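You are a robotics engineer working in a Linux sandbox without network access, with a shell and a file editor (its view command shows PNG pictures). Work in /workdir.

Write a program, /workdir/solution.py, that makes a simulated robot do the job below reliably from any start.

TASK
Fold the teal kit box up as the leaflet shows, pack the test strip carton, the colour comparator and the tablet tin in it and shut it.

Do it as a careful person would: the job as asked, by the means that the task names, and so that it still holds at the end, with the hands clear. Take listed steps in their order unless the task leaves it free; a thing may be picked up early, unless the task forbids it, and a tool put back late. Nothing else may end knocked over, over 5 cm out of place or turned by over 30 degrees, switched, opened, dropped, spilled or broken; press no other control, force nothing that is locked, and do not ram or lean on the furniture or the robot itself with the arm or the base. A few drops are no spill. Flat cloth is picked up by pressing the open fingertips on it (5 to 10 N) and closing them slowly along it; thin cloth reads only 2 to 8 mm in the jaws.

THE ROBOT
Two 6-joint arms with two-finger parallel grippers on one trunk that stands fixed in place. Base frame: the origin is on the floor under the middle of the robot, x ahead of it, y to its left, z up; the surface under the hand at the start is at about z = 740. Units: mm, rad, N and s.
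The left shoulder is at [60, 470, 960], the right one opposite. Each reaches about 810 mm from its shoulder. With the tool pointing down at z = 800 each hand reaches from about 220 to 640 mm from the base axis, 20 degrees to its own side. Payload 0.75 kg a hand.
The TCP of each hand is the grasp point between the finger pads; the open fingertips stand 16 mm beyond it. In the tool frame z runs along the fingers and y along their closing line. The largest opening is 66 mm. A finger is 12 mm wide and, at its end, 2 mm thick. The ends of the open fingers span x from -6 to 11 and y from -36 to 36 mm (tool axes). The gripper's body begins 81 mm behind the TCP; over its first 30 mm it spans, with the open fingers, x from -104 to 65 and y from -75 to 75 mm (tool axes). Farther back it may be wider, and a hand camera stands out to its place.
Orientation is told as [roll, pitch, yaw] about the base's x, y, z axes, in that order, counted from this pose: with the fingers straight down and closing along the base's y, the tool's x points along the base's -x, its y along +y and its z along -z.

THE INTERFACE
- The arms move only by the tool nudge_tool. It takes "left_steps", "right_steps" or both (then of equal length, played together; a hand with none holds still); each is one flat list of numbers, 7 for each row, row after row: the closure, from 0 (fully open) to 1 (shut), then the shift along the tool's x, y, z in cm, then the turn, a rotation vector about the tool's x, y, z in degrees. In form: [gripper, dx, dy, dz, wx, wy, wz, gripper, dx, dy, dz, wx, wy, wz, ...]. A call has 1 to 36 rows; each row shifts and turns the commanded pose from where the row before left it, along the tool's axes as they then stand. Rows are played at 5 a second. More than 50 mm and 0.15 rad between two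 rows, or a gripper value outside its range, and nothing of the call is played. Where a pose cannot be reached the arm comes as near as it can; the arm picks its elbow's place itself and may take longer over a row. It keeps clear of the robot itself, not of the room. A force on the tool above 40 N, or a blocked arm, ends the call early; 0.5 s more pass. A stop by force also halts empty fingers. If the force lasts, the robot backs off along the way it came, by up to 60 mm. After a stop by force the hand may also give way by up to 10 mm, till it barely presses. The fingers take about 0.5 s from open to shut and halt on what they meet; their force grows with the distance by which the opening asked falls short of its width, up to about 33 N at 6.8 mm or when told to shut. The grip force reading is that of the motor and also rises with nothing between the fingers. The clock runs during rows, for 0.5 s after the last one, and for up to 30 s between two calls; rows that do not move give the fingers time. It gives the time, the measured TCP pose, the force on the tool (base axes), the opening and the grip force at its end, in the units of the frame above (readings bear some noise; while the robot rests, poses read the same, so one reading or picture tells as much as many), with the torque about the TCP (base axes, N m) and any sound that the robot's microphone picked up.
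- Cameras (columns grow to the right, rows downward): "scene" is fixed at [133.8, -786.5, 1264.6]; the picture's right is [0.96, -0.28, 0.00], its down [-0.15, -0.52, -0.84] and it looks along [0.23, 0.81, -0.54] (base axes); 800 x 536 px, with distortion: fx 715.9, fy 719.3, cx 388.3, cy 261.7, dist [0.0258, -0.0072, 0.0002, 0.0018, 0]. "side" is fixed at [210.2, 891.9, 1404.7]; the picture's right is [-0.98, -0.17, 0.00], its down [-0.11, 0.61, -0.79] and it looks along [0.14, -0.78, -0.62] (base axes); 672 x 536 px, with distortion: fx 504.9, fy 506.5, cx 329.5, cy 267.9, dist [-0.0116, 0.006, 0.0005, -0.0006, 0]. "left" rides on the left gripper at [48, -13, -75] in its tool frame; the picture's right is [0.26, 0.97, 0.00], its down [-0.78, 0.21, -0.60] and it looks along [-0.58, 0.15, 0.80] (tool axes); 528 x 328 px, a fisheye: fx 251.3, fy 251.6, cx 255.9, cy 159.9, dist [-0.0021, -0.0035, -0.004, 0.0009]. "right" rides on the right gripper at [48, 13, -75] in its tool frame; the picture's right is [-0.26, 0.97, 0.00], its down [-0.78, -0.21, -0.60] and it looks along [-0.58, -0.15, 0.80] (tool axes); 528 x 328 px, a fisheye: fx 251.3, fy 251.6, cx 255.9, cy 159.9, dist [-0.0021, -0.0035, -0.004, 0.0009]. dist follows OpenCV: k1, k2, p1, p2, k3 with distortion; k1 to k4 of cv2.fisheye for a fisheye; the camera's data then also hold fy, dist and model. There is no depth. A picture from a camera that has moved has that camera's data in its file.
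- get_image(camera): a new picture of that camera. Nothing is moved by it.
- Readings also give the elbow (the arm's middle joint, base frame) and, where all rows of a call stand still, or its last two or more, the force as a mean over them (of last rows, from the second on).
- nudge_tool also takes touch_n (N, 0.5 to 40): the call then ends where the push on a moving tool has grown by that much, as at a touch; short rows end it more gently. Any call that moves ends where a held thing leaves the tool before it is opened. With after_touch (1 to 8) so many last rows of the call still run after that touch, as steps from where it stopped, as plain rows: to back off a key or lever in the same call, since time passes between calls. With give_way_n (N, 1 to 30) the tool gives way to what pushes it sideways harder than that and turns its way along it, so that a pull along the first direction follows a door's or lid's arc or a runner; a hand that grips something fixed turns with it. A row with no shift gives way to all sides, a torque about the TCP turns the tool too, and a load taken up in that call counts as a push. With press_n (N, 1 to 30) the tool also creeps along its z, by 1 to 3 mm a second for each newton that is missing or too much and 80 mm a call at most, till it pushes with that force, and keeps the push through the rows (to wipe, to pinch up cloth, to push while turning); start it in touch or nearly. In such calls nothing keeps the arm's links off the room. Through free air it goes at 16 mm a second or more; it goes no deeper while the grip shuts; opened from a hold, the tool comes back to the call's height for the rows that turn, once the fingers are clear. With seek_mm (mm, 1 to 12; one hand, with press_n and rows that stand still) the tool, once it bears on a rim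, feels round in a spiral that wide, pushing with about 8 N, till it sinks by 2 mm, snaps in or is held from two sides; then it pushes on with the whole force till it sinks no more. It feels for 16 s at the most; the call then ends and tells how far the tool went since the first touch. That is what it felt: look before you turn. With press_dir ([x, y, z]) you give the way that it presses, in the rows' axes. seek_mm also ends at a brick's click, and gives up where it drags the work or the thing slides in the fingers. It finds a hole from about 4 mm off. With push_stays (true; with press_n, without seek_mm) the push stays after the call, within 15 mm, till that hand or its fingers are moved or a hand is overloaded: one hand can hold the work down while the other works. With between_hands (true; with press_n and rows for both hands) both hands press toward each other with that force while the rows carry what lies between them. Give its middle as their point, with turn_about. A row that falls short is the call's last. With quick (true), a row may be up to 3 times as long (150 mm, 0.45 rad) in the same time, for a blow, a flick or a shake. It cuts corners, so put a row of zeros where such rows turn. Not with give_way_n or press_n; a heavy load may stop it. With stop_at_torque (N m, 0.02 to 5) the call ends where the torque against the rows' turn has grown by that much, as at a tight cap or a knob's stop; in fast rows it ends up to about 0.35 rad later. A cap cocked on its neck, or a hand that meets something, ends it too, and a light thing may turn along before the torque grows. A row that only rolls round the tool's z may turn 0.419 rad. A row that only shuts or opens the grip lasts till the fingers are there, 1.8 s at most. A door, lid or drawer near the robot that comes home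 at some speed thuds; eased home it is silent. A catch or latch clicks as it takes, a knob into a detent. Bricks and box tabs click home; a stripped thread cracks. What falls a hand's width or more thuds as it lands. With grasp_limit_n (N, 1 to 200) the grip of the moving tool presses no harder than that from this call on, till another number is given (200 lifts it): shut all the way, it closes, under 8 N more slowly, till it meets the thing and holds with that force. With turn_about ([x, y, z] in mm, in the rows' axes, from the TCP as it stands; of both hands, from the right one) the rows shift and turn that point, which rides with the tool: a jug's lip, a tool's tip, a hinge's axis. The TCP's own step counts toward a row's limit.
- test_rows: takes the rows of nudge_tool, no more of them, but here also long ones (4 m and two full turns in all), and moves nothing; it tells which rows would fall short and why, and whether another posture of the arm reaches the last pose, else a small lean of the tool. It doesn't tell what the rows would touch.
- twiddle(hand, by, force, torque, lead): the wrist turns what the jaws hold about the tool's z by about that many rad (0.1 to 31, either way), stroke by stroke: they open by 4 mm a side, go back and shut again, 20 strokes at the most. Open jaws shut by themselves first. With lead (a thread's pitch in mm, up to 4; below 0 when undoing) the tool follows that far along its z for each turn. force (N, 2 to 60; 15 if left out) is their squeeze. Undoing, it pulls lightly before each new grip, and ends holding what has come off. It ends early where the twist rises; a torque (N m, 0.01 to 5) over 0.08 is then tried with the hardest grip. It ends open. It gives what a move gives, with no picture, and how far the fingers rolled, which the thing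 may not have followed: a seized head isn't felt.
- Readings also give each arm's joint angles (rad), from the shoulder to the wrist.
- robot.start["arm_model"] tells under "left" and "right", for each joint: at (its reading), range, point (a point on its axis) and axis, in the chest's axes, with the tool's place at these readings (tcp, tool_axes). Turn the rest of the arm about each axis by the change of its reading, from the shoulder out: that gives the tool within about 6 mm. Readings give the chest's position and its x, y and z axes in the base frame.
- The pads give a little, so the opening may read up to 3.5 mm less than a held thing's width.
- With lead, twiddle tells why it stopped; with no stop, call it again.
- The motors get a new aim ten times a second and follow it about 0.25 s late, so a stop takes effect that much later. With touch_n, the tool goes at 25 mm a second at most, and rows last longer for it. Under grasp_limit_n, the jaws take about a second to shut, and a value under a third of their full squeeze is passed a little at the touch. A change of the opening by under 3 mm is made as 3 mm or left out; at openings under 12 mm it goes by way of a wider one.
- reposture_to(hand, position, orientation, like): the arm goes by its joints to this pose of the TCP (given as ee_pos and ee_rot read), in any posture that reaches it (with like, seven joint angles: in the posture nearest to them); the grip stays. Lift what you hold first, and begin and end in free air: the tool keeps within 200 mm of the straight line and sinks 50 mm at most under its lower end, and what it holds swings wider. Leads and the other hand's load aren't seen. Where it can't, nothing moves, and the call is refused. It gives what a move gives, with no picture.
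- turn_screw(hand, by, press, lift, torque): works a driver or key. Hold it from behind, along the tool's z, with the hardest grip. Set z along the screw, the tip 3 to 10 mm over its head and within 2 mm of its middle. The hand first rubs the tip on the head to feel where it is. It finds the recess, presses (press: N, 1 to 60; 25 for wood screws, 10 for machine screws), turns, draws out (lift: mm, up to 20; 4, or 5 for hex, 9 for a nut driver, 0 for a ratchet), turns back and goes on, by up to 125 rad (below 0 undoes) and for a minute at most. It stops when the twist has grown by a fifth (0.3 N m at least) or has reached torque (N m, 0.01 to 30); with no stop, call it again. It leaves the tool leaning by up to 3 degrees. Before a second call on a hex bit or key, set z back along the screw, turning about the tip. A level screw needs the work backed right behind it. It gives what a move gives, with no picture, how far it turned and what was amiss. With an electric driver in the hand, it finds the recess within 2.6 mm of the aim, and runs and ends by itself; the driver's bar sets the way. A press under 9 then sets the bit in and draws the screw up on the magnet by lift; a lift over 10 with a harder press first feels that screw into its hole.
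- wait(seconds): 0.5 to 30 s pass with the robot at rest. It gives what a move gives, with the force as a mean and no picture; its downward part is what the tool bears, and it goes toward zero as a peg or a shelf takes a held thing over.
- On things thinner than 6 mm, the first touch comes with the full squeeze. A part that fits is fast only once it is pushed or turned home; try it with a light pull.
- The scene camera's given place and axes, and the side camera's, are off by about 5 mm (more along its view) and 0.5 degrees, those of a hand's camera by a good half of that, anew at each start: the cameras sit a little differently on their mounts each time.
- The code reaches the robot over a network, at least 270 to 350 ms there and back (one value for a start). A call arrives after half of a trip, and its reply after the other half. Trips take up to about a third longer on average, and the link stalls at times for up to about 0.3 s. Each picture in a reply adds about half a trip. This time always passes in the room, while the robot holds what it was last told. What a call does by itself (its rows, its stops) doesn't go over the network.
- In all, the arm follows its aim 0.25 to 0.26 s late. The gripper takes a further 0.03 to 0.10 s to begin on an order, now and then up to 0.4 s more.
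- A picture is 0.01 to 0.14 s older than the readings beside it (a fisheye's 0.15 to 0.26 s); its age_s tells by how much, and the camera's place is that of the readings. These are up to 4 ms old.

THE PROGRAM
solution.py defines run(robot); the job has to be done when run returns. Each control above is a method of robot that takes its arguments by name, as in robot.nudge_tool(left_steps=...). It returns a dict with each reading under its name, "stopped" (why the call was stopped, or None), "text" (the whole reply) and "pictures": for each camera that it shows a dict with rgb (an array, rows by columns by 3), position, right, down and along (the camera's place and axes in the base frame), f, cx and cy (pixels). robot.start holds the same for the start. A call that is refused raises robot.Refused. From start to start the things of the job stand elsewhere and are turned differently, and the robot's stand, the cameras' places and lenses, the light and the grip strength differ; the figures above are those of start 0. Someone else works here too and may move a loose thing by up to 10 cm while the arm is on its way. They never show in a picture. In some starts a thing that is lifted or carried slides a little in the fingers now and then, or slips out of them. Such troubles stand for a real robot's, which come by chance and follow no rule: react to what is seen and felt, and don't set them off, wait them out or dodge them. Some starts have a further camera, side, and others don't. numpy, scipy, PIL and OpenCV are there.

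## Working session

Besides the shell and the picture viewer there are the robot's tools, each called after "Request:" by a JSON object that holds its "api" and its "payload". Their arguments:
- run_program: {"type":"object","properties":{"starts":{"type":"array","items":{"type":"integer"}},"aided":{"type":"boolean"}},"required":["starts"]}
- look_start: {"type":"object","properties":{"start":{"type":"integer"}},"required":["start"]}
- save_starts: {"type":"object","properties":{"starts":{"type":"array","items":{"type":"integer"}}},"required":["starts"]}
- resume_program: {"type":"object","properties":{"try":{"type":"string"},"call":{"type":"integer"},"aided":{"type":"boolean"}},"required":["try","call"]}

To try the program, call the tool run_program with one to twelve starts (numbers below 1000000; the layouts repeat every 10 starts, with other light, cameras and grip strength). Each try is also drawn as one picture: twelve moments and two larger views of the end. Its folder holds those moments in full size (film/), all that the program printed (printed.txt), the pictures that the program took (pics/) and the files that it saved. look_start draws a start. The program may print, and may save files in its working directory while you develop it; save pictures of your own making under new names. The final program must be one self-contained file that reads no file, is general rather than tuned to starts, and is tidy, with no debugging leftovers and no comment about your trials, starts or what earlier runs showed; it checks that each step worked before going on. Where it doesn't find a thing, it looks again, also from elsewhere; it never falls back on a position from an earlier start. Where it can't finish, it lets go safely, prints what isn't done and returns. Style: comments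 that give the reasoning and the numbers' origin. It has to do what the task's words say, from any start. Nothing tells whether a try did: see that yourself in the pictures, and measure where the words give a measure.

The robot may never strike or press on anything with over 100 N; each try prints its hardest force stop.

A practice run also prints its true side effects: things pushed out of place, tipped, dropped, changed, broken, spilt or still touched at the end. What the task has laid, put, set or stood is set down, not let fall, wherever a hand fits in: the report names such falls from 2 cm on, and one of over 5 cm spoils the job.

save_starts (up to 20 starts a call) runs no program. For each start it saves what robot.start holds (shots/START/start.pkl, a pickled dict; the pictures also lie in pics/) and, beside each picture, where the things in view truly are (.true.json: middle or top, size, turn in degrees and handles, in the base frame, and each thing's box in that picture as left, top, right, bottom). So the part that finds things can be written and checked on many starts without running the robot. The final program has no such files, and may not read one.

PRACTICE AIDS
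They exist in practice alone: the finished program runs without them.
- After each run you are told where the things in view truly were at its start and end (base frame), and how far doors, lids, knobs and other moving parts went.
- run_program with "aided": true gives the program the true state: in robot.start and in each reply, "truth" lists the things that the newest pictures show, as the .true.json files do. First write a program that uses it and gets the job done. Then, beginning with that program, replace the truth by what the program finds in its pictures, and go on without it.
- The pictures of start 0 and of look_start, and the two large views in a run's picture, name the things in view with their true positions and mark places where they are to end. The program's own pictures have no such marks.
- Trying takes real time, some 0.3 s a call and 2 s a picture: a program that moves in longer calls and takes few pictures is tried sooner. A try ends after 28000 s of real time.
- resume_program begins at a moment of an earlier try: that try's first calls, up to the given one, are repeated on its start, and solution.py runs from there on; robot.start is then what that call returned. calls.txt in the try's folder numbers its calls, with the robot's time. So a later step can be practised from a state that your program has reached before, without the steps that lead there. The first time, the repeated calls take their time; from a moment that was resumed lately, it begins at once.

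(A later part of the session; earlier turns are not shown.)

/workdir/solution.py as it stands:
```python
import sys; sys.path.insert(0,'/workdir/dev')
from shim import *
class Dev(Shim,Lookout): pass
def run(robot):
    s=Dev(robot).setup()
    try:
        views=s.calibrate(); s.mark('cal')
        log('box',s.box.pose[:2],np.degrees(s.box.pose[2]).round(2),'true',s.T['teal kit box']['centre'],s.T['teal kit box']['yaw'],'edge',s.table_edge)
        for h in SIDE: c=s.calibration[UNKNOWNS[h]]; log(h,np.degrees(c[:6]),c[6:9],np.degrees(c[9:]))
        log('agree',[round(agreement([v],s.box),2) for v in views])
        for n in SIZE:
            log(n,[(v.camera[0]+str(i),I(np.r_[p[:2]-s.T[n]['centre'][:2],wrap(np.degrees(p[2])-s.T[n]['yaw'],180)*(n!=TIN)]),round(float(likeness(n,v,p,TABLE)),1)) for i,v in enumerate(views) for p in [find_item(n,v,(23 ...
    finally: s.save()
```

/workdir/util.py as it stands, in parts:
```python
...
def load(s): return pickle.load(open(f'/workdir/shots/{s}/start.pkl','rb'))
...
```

```bash
cd /workdir; cat dev/mot.py; for r in 020 022 031 032 034 035 036 038; do echo "#### $r"; cat runs/${r}_start2/solution.py; done
```

```text
import pickle, sys, os, re
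sys.path.insert(0,'/workdir/dev'); sys.path.insert(0,'/workdir')
from kin import *
from vis import PANELS, frames, inside
from scipy.spatial import cKDTree
np.set_printoptions(precision=1,suppress=True,linewidth=200)
LOG=open('log.txt','w')
def log(*a): print(*a,file=LOG,flush=True)
SHORT={'left side':'LS','right side':'RS','left front ear':'LFE','right front ear':'RFE','left back ear':'LBE','right back ear':'RBE','front wall':'FW','wall top':'WT','inner wall':'IW','back wall':'BW','lid':'LID','left lid wing':'LW','right lid wing':'RW','lid flap':'FL'}
K=np.array([85.,260,225,36,56,20]); BAND=np.array([3,11,10,4,3,4])*1e-3
TIP=16.; OPEN=66.; Z=np.array([0,0,1.]); rad=np.radians
DQ={2:{'left':[-0.17,-0.07,0.04,-0.07,0.17,3.33],'right':[-0.44,0.1,-0.67,1.18,1.98,0.21]}}
class Aim:
    def __init__(s,p,R,w,F=(0,0,0),finger=0,joint=False,step=None):
        s.p=np.asarray(p,float)-R[:,1]*finger*max(w,0)/2; s.R=R; s.w=w; s.F=np.asarray(F,float); s.joint=joint; s.step=step
def _box(x,y,z,n=4): return np.array([[a,b,c] for a in np.linspace(*x,n) for b in np.linspace(*y,n) for c in np.linspace(*z,n)])
def cloud(h,q,w):
    p,R,el,wr=fk(h,q,True); P=[]
    for sg in (-1,1):
        for z in np.linspace(16,-45,9):
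            u=(16-z)/61; P+=[[x,sg*(w/2+y),z] for x in (-6-18*u,0,6+22*u) for y in (0,2+20*u)]
        P+=list(_box((-20,20),(sg*w/2,sg*(w/2+40)),(-60,-81),3))
    P=np.r_[P,_box((-22,30),(-68,68),(-81,-111),6),_box((-25,30),(-30,30),(-111,-200),5),_box((-106,-55),(-22,22),(-100,-140)),_box((40,64),(-13*SIDE[h]-11,-13*SIDE[h]+11),(-68,-92),3)]
    P=P@R.T+p; d=unit(el-wr); a=unit(np.cross(d,Z)); b=np.cross(d,a)
    return np.r_[P,[wr+d*t+28*(a*np.cos(f)+b*np.sin(f)) for t in np.arange(-20,300,20) for f in np.arange(8)*np.pi/4]]
class Bot:
    def __init__(s,robot,resume=None,dq=None):
        s.robot=robot; s.fake=isinstance(robot,Fake); s.r=robot.start; s.n=0; s.rec=[]; s.T={}; s.A={}; s.mem={}
        if resume:
            run,n=resume
            e=[e for e in pickle.load(open(f'/workdir/runs/{run}/rec.pkl','rb')) if e['n']==n][-1]
            s.st=e['st']; s.n=n; s.T=e['T']; s.A=e['A']; s.mem=e['mem']
        else:
            s.st={}
            for h in SIDE:
                d=rad(dq[h]) if dq else np.zeros(6); q=s.q(h)
                s.st[h]=dict(dq=d,q=q+d,s=np.zeros(6),F=np.zeros(3),bias=np.zeros(6),w=OPEN,g=OPEN,cmd=s.pose(h))
        if s.fake: robot.bot=s; s.r=robot.reply()
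        s.note(s.r)
    def note(s,r,tag=''):
        if 'time_s' in r: s.r=r
        s.fresh=[]
        for t in r.get('truth',[]):
            k=t['name'].replace('teal kit box ',''); s.T[k]=t
            if k in SHORT: s.A[SHORT[k]]=t['now']; s.fresh.append(SHORT[k])
        s.rec.append(pickle.loads(pickle.dumps(dict(n=s.n,tag=tag,st=s.st,T=s.T,A=s.A,mem=s.mem,r={k:v for k,v in s.r.items() if k not in('pictures','text','truth')},pics=r.get('pictures')))))
    def save(s): pickle.dump(s.rec,open('rec.pkl','wb'))
    def box(s):
        t=s.T['teal kit box']; yaw=rad(t['yaw'])
        ax=[v['axis'] for k,v in s.T.items() if k in('front wall','back wall') and SHORT[k] in s.fresh]
        return np.array([t['centre'][0],t['centre'][1],740.]),rz(yaw)
    def frame(s): s.o,s.B=s.box()
    def P(s,*p): return s.o+s.B@np.array(p,float).ravel()
    def R(s,z,y): return s.B@tool(z,y)
    def angles(s):
        t=s.T['teal kit box']; old=s.__dict__.setdefault('shown',{}); out=[]
        for k in SHORT.values():
            if k in s.fresh and abs(s.A[k]-old.get(k,0))>=1.5: old[k]=s.A[k]; out.append(f"{k}={s.A[k]:.0f}")
        b=np.array([*t['centre'],t['yaw'],t['tilt']])
        if np.abs(b-old.get('box',0)).max()>1.5: old['box']=b; out.append(f"box={b.round().astype(int)}")
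        return ' '.join(out)
    def pose(s,h): return np.array(s.r[h+'_ee_pos']),rpy2R(s.r[h+'_ee_rot'])
    def q(s,h): return ik(h,*s.pose(h),np.delete(s.r[h+'_joint angles'],2))[0]
    def tip(s,h,finger=0):
        p,R=fk(h,s.q(h)+s.st[h]['dq']); return p+R[:,2]*TIP+R[:,1]*finger*s.r[h+'_grip_width']/2,R
    def aimed(s,h):
        p,R=fk(h,s.st[h]['q']); return p+R[:,2]*TIP,R
    def look(s,*cams,tag=''):
        out={}
        for c in cams:
            r=s.robot.get_image(camera=c); s.n+=1; s.note(r,tag); out.update(r['pictures'])
        log(s.n,'look',cams,tag,s.angles())
        return out
    def wait(s,t,tag=''):
        r=s.robot.wait(seconds=t); s.n+=1; s.note(r,tag); log(s.n,'wait',t,tag,s.angles(),[l for l in r['text'].split('\n') if 'click' in l or 'sound' in l] or '')
    def go(s,tag='',step=30,**kw):
        paths={h:kw.pop(h) for h in SIDE if h in kw}; paths={h:p if isinstance(p,list) else [p] for h,p in paths.items()}
        rows={h:[] for h in paths}; leg=[]; worst=dict(reach=0,gap=999,j5=9,lim=9,body=999,table=999)
        for i in range(max(len(p) for p in paths.values())):
            seg={}; n=1
            for h,path in paths.items():
                a=path[min(i,len(path)-1)]; st=s.st[h]; p0,R0=s.aimed(h)
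                q1,d=ik(h,a.p-a.R[:,2]*TIP,a.R,st['q']); wv=rotvec(R0.T@a.R); seg[h]=(a,p0,R0,wv,q1); sp=a.step or step
                n=max(n,np.linalg.norm(a.p-p0)/sp,np.linalg.norm(wv)/min(.12,sp/120),np.linalg.norm(a.F-st['F'])/3,np.abs(q1-st['q']).max()/.07 if a.joint else 0)
            n=int(np.ceil(n-1e-6)); st0={h:dict(s.st[h]) for h in paths}
            for k in range(1,n+1):
                u=k/n; leg.append(i)
                for h,(a,p0,R0,wv,q1) in seg.items():
                    st=s.st[h]; s0=st0[h]
                    if a.joint: q=s0['q']+(q1-s0['q'])*u
                    else:
                        R=R0@rot(wv*u); q,d=ik(h,p0+(a.p-p0)*u-R[:,2]*TIP,R,st['q'])
                    st['s']=np.clip(st['s']+(q-st['q'])/.002,-1,1); st['q']=q; st['F']=s0['F']+(a.F-s0['F'])*u; st['w']=s0['w']+(a.w-s0['w'])*u
                    if k==n or (abs(st['w']-st['g'])>=4 and abs(a.w-st['w'])>=4): st['g']=st['w']
                    qc=s.command(h); p,R,el,wr=fk(h,qc,True); pc,Rc=st['cmd']; st['cmd']=(p,R)
                    rows[h].append([float(np.clip(1-st['g']/OPEN,0,1)),*(Rc.T@(p-pc)/10).tolist(),*np.degrees(rotvec(Rc.T@R)).tolist()])
                    worst['reach']=max(worst['reach'],np.linalg.norm(wr-[60,470*SIDE[h],960])); worst['j5']=min(worst['j5'],abs(qc[4])); worst['lim']=min(worst['lim'],(qc-QLO).min(),(QHI-qc).min())
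                C=[cloud(h,s.st[h]['q'],max(s.st[h]['w'],0)) for h in SIDE]; worst['gap']=min(worst['gap'],cKDTree(C[0]).query(C[1])[0].min())
                C=np.concatenate([cloud(h,s.command(h),max(s.st[h]['w'],0)) for h in paths]); worst['body']=min(worst['body'],np.hypot(np.maximum(C[:,0]-180,0),np.maximum(C[:,2]-835,0)).min())
                worst['table']=min(worst['table'],*[cloud(h,s.st[h]['q'],0)[162:,2].min()-740 for h in paths])
        for a in range(0,len(next(iter(rows.values()))),36):
            r=s.robot.nudge_tool(**{h+'_steps':sum(v[a:a+36],[]) for h,v in rows.items()},**kw); s.n+=1; s.note(r,tag)
            bad=r['stopped'] or any('out of reach' in k for k in r)
            if r['stopped']: log('  STOP',r['stopped'][:90])
            for k in r:
                if not (k.startswith(('left_','right_','chest','stopped in')) or 'joints allow' in k or k in ('stopped','text','time_s','truth','pictures')): log('  NOTE',k,r[k])
            if r['stopped']:
                for h in SIDE: s.resync(h)
                if 'hold' in s.mem and s.mem['hold'][0] not in paths: s.go('rehold',**s.holding())
                if 'left the tool' in r['stopped']:
                    i=leg[a+int(re.search(r'row (\d+)',r['stopped'])[1])-1]
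                    return s.go(tag,step,**{h:p[min(i,len(p)-1):] for h,p in paths.items()},**kw)
            if bad: break
        o,B=s.box(); txt=[]
        for h in paths:
            p,R=s.tip(h); I=lambda v:','.join(str(int(round(x))) for x in v); txt.append(f"{h[0]} p={I(B.T@(p-o))} e={I(B.T@(p-s.aimed(h)[0]))} F={I(B.T@np.array(s.r[h+'_contact_force']))} w={s.r[h+'_grip_width']:.0f}")
        warn=' '.join(f'!{k}={worst[k]:.2f}' for k,bad in (('reach',worst['reach']>596),('gap',worst['gap']<20),('j5',worst['j5']<.2),('lim',worst['lim']<.03),('body',worst['body']<12),('table',worst['table']<15)) if bad)
        if s.fake:
            if warn: print(s.n,tag,list(paths),warn)
        elif tag not in('over','near','up','out') or warn: log(s.n,tag,*txt[-1:],s.angles(),warn)
        if bad: s.look('side','scene'); raise RuntimeError('stopped')
        return s.r
    def command(s,h):
        st=s.st[h]; q=st['q']; R=fk(h,q)[1]; tau=jac(h,q).T@np.r_[st['F']/1000,np.cross(R[:,2]*TIP/1000,st['F'])]
        return q-st['dq']+BAND*st['s']+tau/K+st['bias']
    def trim(s,*hs):
        for h in hs:
            st=s.st[h]; old=s.command(h); st['q']=s.q(h)+st['dq']; st['bias']=st['bias']+old-s.command(h)
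        s.rec[-1]['st']=pickle.loads(pickle.dumps(s.st))
    def resync(s,h):
        s.st[h].update(q=s.q(h)+s.st[h]['dq'],cmd=s.pose(h),s=np.zeros(6),F=np.zeros(3),bias=np.zeros(6),w=s.r[h+'_grip_width'],g=s.r[h+'_grip_width'])
        s.rec[-1]['st']=pickle.loads(pickle.dumps(s.st))

class Fake:
    """stands in for the robot: the arms go where they are aimed"""
    def __init__(s,run,n,box=None):
        e=[e for e in pickle.load(open(f'/workdir/runs/{run}/rec.pkl','rb')) if e['n']==n][-1]; s.start=dict(e['r'],stopped=None); s.box=box
    def reply(s,**k):
        b=s.bot; r=dict(s.start,pictures={},text='')
        for h in SIDE:
            q=b.st[h]['q']-b.st[h]['dq']; p,R=fk(h,q); r[h+'_ee_pos']=p; r[h+'_ee_rot']=R2rpy(R); r[h+'_joint angles']=np.insert(q,2,0); r[h+'_grip_width']=round(max(b.st[h]['w'],0)); r[h+'_contact_force']=[0,0,0]
        if s.box: b.T['teal kit box'].update(centre=[*s.box[:2],741],yaw=s.box[2])
        return r
    nudge_tool=wait=get_image=reply
#### 020
import sys; sys.path.insert(0,'/workdir/dev')
from act import *
def run(robot):
    b=Act(robot,resume=('016_start2',8))
    def side(h,name,*e):
        for k in range(3):
            b.prise(h,*e); b.look(h)
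            if b.fake: b.A[name]=17
            if b.A[name]>10: break
        b.overfold(h,*e,b.A[name]); b.look(h)
    try:
        b.drag(412,0,-8); b.go(left=b.home('left'),right=b.home('right')); b.frame()
        b.hold('right',55,30,b.R([.15,.7,-1],[0,1,0]),23)
        side('left','LS',(-101.5,35),(-1,0),53,b.R([.21,-.15,-1],[-1,0,0]),1)
        b.unhold()
        b.drag(350,-10,-12); b.go(left=b.home('left'),right=b.home('right')); b.frame()
        b.hold('left',-45,-30,b.R([.15,-.6,-1],[0,1,0]),23)
        side('right','RS',(101.5,-35),(1,0),53,b.R([-.21,.25,-1],[-1,0,0]),-1)
        b.look('side')
    finally: b.save()
#### 022
import sys; sys.path.insert(0,'/workdir/dev')
from act import *
def run(robot):
    b=Act(robot,resume=('020_start2',54))
    try:
        b.unhold(); b.drag(362,0,0); b.go(right=b.home('right')); b.frame()
        b.hold('left',0,60,b.R([.15,-.55,-1],[-1,0,0]),15)
        b.ear('right',1,-1); b.look('right')
        b.ear('right',-1,-1); b.look('right')
        b.go(right=b.home('right')); b.unhold(); b.go(left=b.home('left')); b.frame()
        b.hold('right',0,-48,b.R([.0,.45,-1],[1,0,0]),15)
        b.ear('left',1,1); b.look('left')
        b.ear('left',-1,1); b.look('left')
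        b.go(left=b.home('left')); b.unhold(); b.go(right=b.home('right'))
        b.look('side','scene')
    finally: b.save()
#### 031
import sys; sys.path.insert(0,'/workdir/dev')
from act import *
def run(robot):
    b=Act(robot,resume=('022_start2',115))
    try:
        b.frame()
        b.hold('left',0,40,b.R([.15,-.8,-1],[-1,0,0]),20)
        R=b.R([0,.21,-1],[0,1,0]); e=((0,-118),(0,-1),74.5,R,-1)
        for push in (15,20):
            b.prise('right',*e,push=push,down=6,t0=2,top=30); b.look('right')
            f0,t0=(b.A['FW'],b.A['IW']+b.A['WT']) if not b.fake else (10,10)
            if f0+t0/2>3.5: break
        else: return
        b.precrease(f0,t0); b.look('right')
        b.roll(b.A['FW'] if not b.fake else 28); b.look('right','side')
    except RuntimeError: pass
    finally: b.save()
#### 032
import sys; sys.path.insert(0,'/workdir/dev')
from act import *
def run(robot):
    b=Act(robot,resume=('031_start2',156))
    def show(): log('   ',b.A['FW'],b.A['WT'],b.A['IW'],b.r['right_grip_width'],b.r['right_grasp_force'],b.T['teal kit box']['tilt'])
    try:
        b.frame(); R=b.R([0,0,-1],[0,1,0]); at=lambda y,z,w,F=(0,0,0):Aim(b.P(0,y,z),R,w,b.B@F)
        show()
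        for k in range(3): b.wait(6); show()
        for z in (16,10,8):
            b.go('ease',step=6,right=[at(-71,22,30),at(-71,22,30)]); show(); b.trim('right')
            b.go('low',step=4,right=[at(-70,z,30)]); show()
            b.go('shut',step=4,right=[at(-76,z,0)]*4); show(); b.wait(3); show()
        b.look('right')
        b.go('open',right=[at(-76,12,40)]*3); b.go('out',right=at(-76,100,40)); b.look('right'); show()
    except RuntimeError: pass
    finally: b.save()
#### 034
import sys; sys.path.insert(0,'/workdir/dev')
from act import *
def run(robot):
    b=Act(robot,resume=('032_start2',163))
    def show(): log('   ',b.A['FW'],b.A['WT'],b.A['IW'],b.r['right_grip_width'],b.r['right_grasp_force'],[l for l in b.r['text'].split('\n') if 'click' in l])
    try:
        b.frame(); R=b.R([0,0,-1],[0,1,0]); at=lambda y,z,w,F=(0,0,0):Aim(b.P(0,y,z),R,w,b.B@F)
        for N,F in ((200,15),(20,15),(14,15),(10,15),(8,15),(6,15)):
            b.go('seat',step=4,right=[at(-77,16,0,(0,0,-F))]*4,grasp_limit_n=N); show()
        b.look('right')
        b.go('open',right=[at(-77,14,0),at(-77,14,40),at(-77,14,40)],grasp_limit_n=200); show(); b.go('out',right=at(-76,100,40)); b.look('right'); show()
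    except RuntimeError: pass
    finally: b.save()
#### 035
import sys; sys.path.insert(0,'/workdir/dev')
from act import *
def run(robot):
    b=Act(robot,resume=('034_start2',173))
    try:
        b.gripwall(); b.unhold(); b.lidup(); b.look('left','side')
        bw,lid=(b.A['BW'],b.A['LID']) if not b.fake else (54,3)
        b.wing(-1,bw,lid,flip=-1,lam=5); b.look('left')
        b.wing(1,bw,lid,flip=-1,lam=5); b.look('left')
        b.flap(bw,lid); b.look('left','side')
    except RuntimeError: pass
    finally: b.save()
#### 036
import sys; sys.path.insert(0,'/workdir/dev')
from act import *
def run(robot):
    b=Act(robot,resume=('035_start2',214)); s=b
    try:
        s.frame()
        def at(b,l,f,w,back=0):
            R,t=frames(dict(BW=b,LID=l,FL=f))['FL']; z=-R[:,1]
            return Aim(s.P(R@[0,295,0]+t-z*back),s.R(z,-R[:,2]),w)
        s.go('carry',step=15,left=[at(b,0,f,0) for b,f in ((65,55),(75,40),(87,25))]); s.wait(8)
        s.go('let',step=15,left=[at(70,0,45,0),at(55,0,62,0),at(42,0,68,0),at(42,0,68,40),at(42,0,68,40)]); s.go('out',left=at(42,0,68,40,70))
        s.look('side')
        s.go('open',right=[s.wall(36),s.wall(36)]); s.go('out',right=s.wall(36,z=90))
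        a=s.ontop(50); s.go('over',right=Aim(a.p,a.R,50,joint=True)); s.go('near',step=15,right=s.ontop(12)); s.trim('right')
        s.go('press',step=4,right=[s.ontop(),s.ontop(F=14)]); s.look('side','right')
        bw=s.A['BW'] if not s.fake else 40
        a=s.onlid(bw-10,0,125,20,0); s.go('over',left=[Aim(a.p+s.B@[0,110,110],s.onlid(0,0,0,45).R,0,joint=True),Aim(a.p+s.B@[0,90,10],a.R,0)]); s.trim('left')
        s.go('under',step=15,left=a); s.trim('left')
        s.go('raise',step=15,left=[s.onlid(b,0,125,20,0) for b in np.linspace(bw,90,5)]); s.trim('left'); s.look('side')
        for l in (15,30,40,48,56):
            s.go('shut',step=8,left=s.onlid(90,l,120,20+l*.4,0)); s.trim('left')
        s.look('side','right','left')
    except RuntimeError: pass
    finally: b.save()
#### 038
import sys; sys.path.insert(0,'/workdir/dev')
from act import *
def run(robot):
    b=Act(robot,resume=('036_start2',232)); s=b
    try:
        s.frame()
        s.go('shut',step=8,left=s.onlid(90,32,118,42,66)); s.trim('left')
        s.go('shut',step=8,left=[s.onlid(90,42,85,52,66),s.onlid(90,52,47,60,66)]); s.trim('left')
        s.go('corner',step=8,left=s.onlid(90,54,46,35,66)); s.trim('left'); s.look('side')
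        a=s.ontop(5); s.go('off',step=6,right=[s.ontop(),a,Aim(a.p+s.B@[0,-60,30],a.R,50,step=20)])
        v=s.vee(54,55,25,32,60); s.go('over',right=[Aim(a.p+s.B@[0,-80,100],a.R,50),Aim(v.p,v.R,v.w,joint=True),s.vee(54,55,25,32,15)]); s.trim('right'); s.look('side')
        for l,fl,a_,b_ in ((56,60,25,32),(58,80,24,28),(60,98,23,26),(62,112,22,24),(68,112,22,24),(74,112,22,23),(79,112,22,20)):
            s.go('tuck',step=6,right=s.vee(l,fl,a_,b_)); s.trim('right')
        s.look('side')
        s.go('level',step=6,right=[s.vee(80,112,22,20,pitch=85,w=24)]); s.trim('right')
        s.go('shut',step=4,right=[s.vee(90,90,22,20,pitch=88,w=12),s.vee(90,90,22,20,pitch=88,w=12,F=8)]); s.wait(8)
        a=s.onlid(90,54,46,35,66); s.go('out',left=Aim(a.p-a.R[:,2]*80,a.R,66))
        s.go('up',step=6,right=[s.vee(90,90,22,20,k,pitch=88,w=12) for k in (0,20,70)]); s.wait(1); s.wait(10); s.wait(30)
        s.look('side','right','left')
    except RuntimeError: pass
    finally: b.save()
```

```bash
cd /workdir; cat util.py; ls runs; ls runs/039_start1; ls shots/0 shots/0/pics; python3 -c "
import json;print(json.dumps(json.load(open([f for f in __import__('glob').glob('shots/0/pics/*scene.true.json')][0])))[:2500])"
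```

```text
import pickle,cv2,numpy as np,json,glob
def load(s): return pickle.load(open(f'/workdir/shots/{s}/start.pkl','rb'))
def truth(s):
    T={}
    for f in glob.glob(f'/workdir/shots/{s}/pics/*.true.json'):
        for t in json.load(open(f))['things']: T[t['name']]=t
    return T
def proj(c,P):
    P=np.asarray(P,float); d=P-np.asarray(c['position'])
    x=d@np.asarray(c['right']);y=d@np.asarray(c['down']);z=d@np.asarray(c['along'])
    k=c['dist']
    if c['model']=='fisheye':
        r=np.hypot(x,y)+1e-9; th=np.arctan2(r,z); t2=th*th
        td=th*(1+t2*(k[0]+t2*(k[1]+t2*(k[2]+t2*k[3]))))
        u,v=x/r*td,y/r*td
    else:
        a,b=x/z,y/z;r2=a*a+b*b;g=1+r2*(k[0]+r2*(k[1]+r2*k[4]))
        u=a*g+2*k[2]*a*b+k[3]*(r2+2*a*a); v=b*g+k[2]*(r2+2*b*b)+2*k[3]*a*b
    return np.stack([c['f']*u+c['cx'],c['fy']*v+c['cy']],-1)
def rect(c,ctr,yaw,z,xr,yr,s=2):
    xs=np.arange(xr[0],xr[1],1/s); ys=np.arange(yr[1],yr[0],-1/s)
    X,Y=np.meshgrid(xs,ys); a=np.radians(yaw)
    P=np.stack([ctr[0]+X*np.cos(a)-Y*np.sin(a),ctr[1]+X*np.sin(a)+Y*np.cos(a),X*0+z],-1)
    uv=proj(c,P).astype(np.float32)
    return cv2.remap(np.ascontiguousarray(c['rgb'][:,:,::-1]),uv[...,0],uv[...,1],cv2.INTER_CUBIC)
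import sys; sys.path.insert(0,'/workdir/dev')
def lastrun(): return sorted(glob.glob('/workdir/runs/*'),key=lambda s:int(s.split('/')[-1].split('_')[0]))[-1].split('/')[-1]
def rec(run=None):
    run=run or lastrun()
    if isinstance(run,int): run=glob.glob(f'/workdir/runs/{run:03d}_*')[0].split('/')[-1]
    return pickle.load(open(f'/workdir/runs/{run}/rec.pkl','rb'))
def sheet(ims,cols,out='/workdir/v/a.png',size=None):
    size=size or (max(i.shape[1] for i in ims),max(i.shape[0] for i in ims))
    o=[]
    for i in ims:
        k=min(size[0]/i.shape[1],size[1]/i.shape[0]); i=cv2.resize(i,None,fx=k,fy=k,interpolation=cv2.INTER_AREA if k<1 else cv2.INTER_CUBIC)[:size[1],:size[0]]
        t=np.zeros((size[1],size[0],3),np.uint8); t[:i.shape[0],:i.shape[1]]=i; o.append(t)
    while len(o)%cols: o.append(o[0]*0)
    cv2.imwrite(out,np.vstack([np.hstack(o[i:i+cols]) for i in range(0,len(o),cols)]))
def bgr(c): return np.ascontiguousarray(c['rgb'][:,:,::-1])
002_start0
003_start2
004_start0
005_start0
006_start0
007_start2
008_start2
009_start2
010_start2
011_start2
012_start2
013_start2
014_start2
015_start2
016_start2
017_start2
018_start2
019_start2
020_start2
021_start2
022_start2
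023_start2
024_start2
025_start2
026_start2
027_start2
028_start2
029_start2
030_start2
031_start2
032_start2
033_start2
034_start2
035_start2
036_start2
037_start2
038_start2
039_start1
039_start2
039_start5
039_start9
calls.txt
film
film.png
log.txt
marks.pkl
pics
pics.pkl
printed.txt
solution.py
shots/0:
pics
start.pkl

shots/0/pics:
000_left.json
000_left.png
000_left.true.json
000_right.json
000_right.png
000_right.true.json
000_scene.json
000_scene.png
000_scene.true.json
000_side.json
000_side.png
000_side.true.json
{"time_s": 0.0, "things": [{"name": "teal kit box", "centre": [334.0, 2.0, 741.0], "size": [203.0, 163.0, 3.0], "yaw": -17.0, "tilt": 0, "foot_top_z": [740.0, 743.0], "box": [281, 232, 443, 301]}, {"name": "test strip carton", "centre": [312.0, -346.0, 750.0], "size": [85.0, 42.0, 20.0], "yaw": 74.0, "tilt": 0, "foot_top_z": [740.0, 760.0], "box": [410, 415, 461, 498]}, {"name": "teal kit box inside", "top": [334.0, 4.0, 743.0], "size": [176.0, 126.0], "yaw": -17.0}, {"name": "colour comparator", "centre": [425.0, 517.0, 751.0], "size": [90.0, 36.0, 22.0], "yaw": 155.0, "tilt": 0, "foot_top_z": [740.0, 762.0], "box": [320, 105, 368, 124]}, {"name": "tablet tin", "centre": [423.0, -353.0, 750.0], "size": [51.0, 51.0, 20.0], "yaw": -89.0, "tilt": 0, "foot_top_z": [740.0, 760.0], "box": [518, 411, 572, 463]}, {"name": "teal kit box lid", "centre": [395.0, 204.0, 741.0], "moves": "turns", "axis": [0.96, -0.29, 0.0], "pivot": [373.0, 131.0, 741.0], "now": 0.0, "shut_open": [90.0, 0.0], "box": [304, 170, 433, 217]}, {"name": "teal kit box back wall", "centre": [365.0, 106.0, 741.0], "moves": "turns", "axis": [0.96, -0.29, 0.0], "pivot": [357.0, 80.0, 741.0], "now": -0.0, "shut_open": [90.0, 0.0], "box": [298, 214, 437, 235]}, {"name": "teal kit box left lid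 wing", "centre": [284.0, 242.0, 741.0], "handles": [[272.0, 259.0, 741.0]], "moves": "turns", "axis": [0.29, 0.96, 0.0], "pivot": [303.0, 233.0, 741.0], "now": 0.0, "shut_open": [90.0, 0.0], "box": [280, 172, 314, 214]}, {"name": "teal kit box right lid wing", "centre": [509.0, 173.0, 741.0], "handles": [[528.0, 180.0, 741.0]], "moves": "turns", "axis": [-0.29, -0.96, 0.0], "pivot": [488.0, 176.0, 741.0], "now": 0.0, "shut_open": [90.0, 0.0], "box": [430, 174, 460, 216]}, {"name": "teal kit box lid flap", "centre": [424.0, 298.0, 741.0], "handles": [[429.0, 313.0, 741.0]], "moves": "turns", "axis": [0.96, -0.29, 0.0], "pivot": [418.0, 277.0, 741.0], "now": 0.0, "shut_open": [90.0, 0.0], "box": [318, 159, 426, 171]}, {"name": "teal kit box left back ear", "centre": [243.0, 143.0, 741.0], "handles": [[259.0, 161.0, 741.0]], "moves": "turns", "axis": [0.96, -0.29, 0.0], "pivot": [233.0, 115.0, 741.0], "now": 0.0, "shut_open": [90.0, 0.0], "box": [262, 213, 300, 234]}, {"name": "teal kit box right back ear", "centre": [487.0, 68.0, 741.0], "handles": [[490.0, 91.0, 741.0]], "moves": "turns", "axis": [0.96, -0.29, 0.0], "pivot": [480.0, 39.0, 741.0], "now": 0.0, "shut_open": [90.0, 0.0], "box": [437, 215, 473, 236
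```

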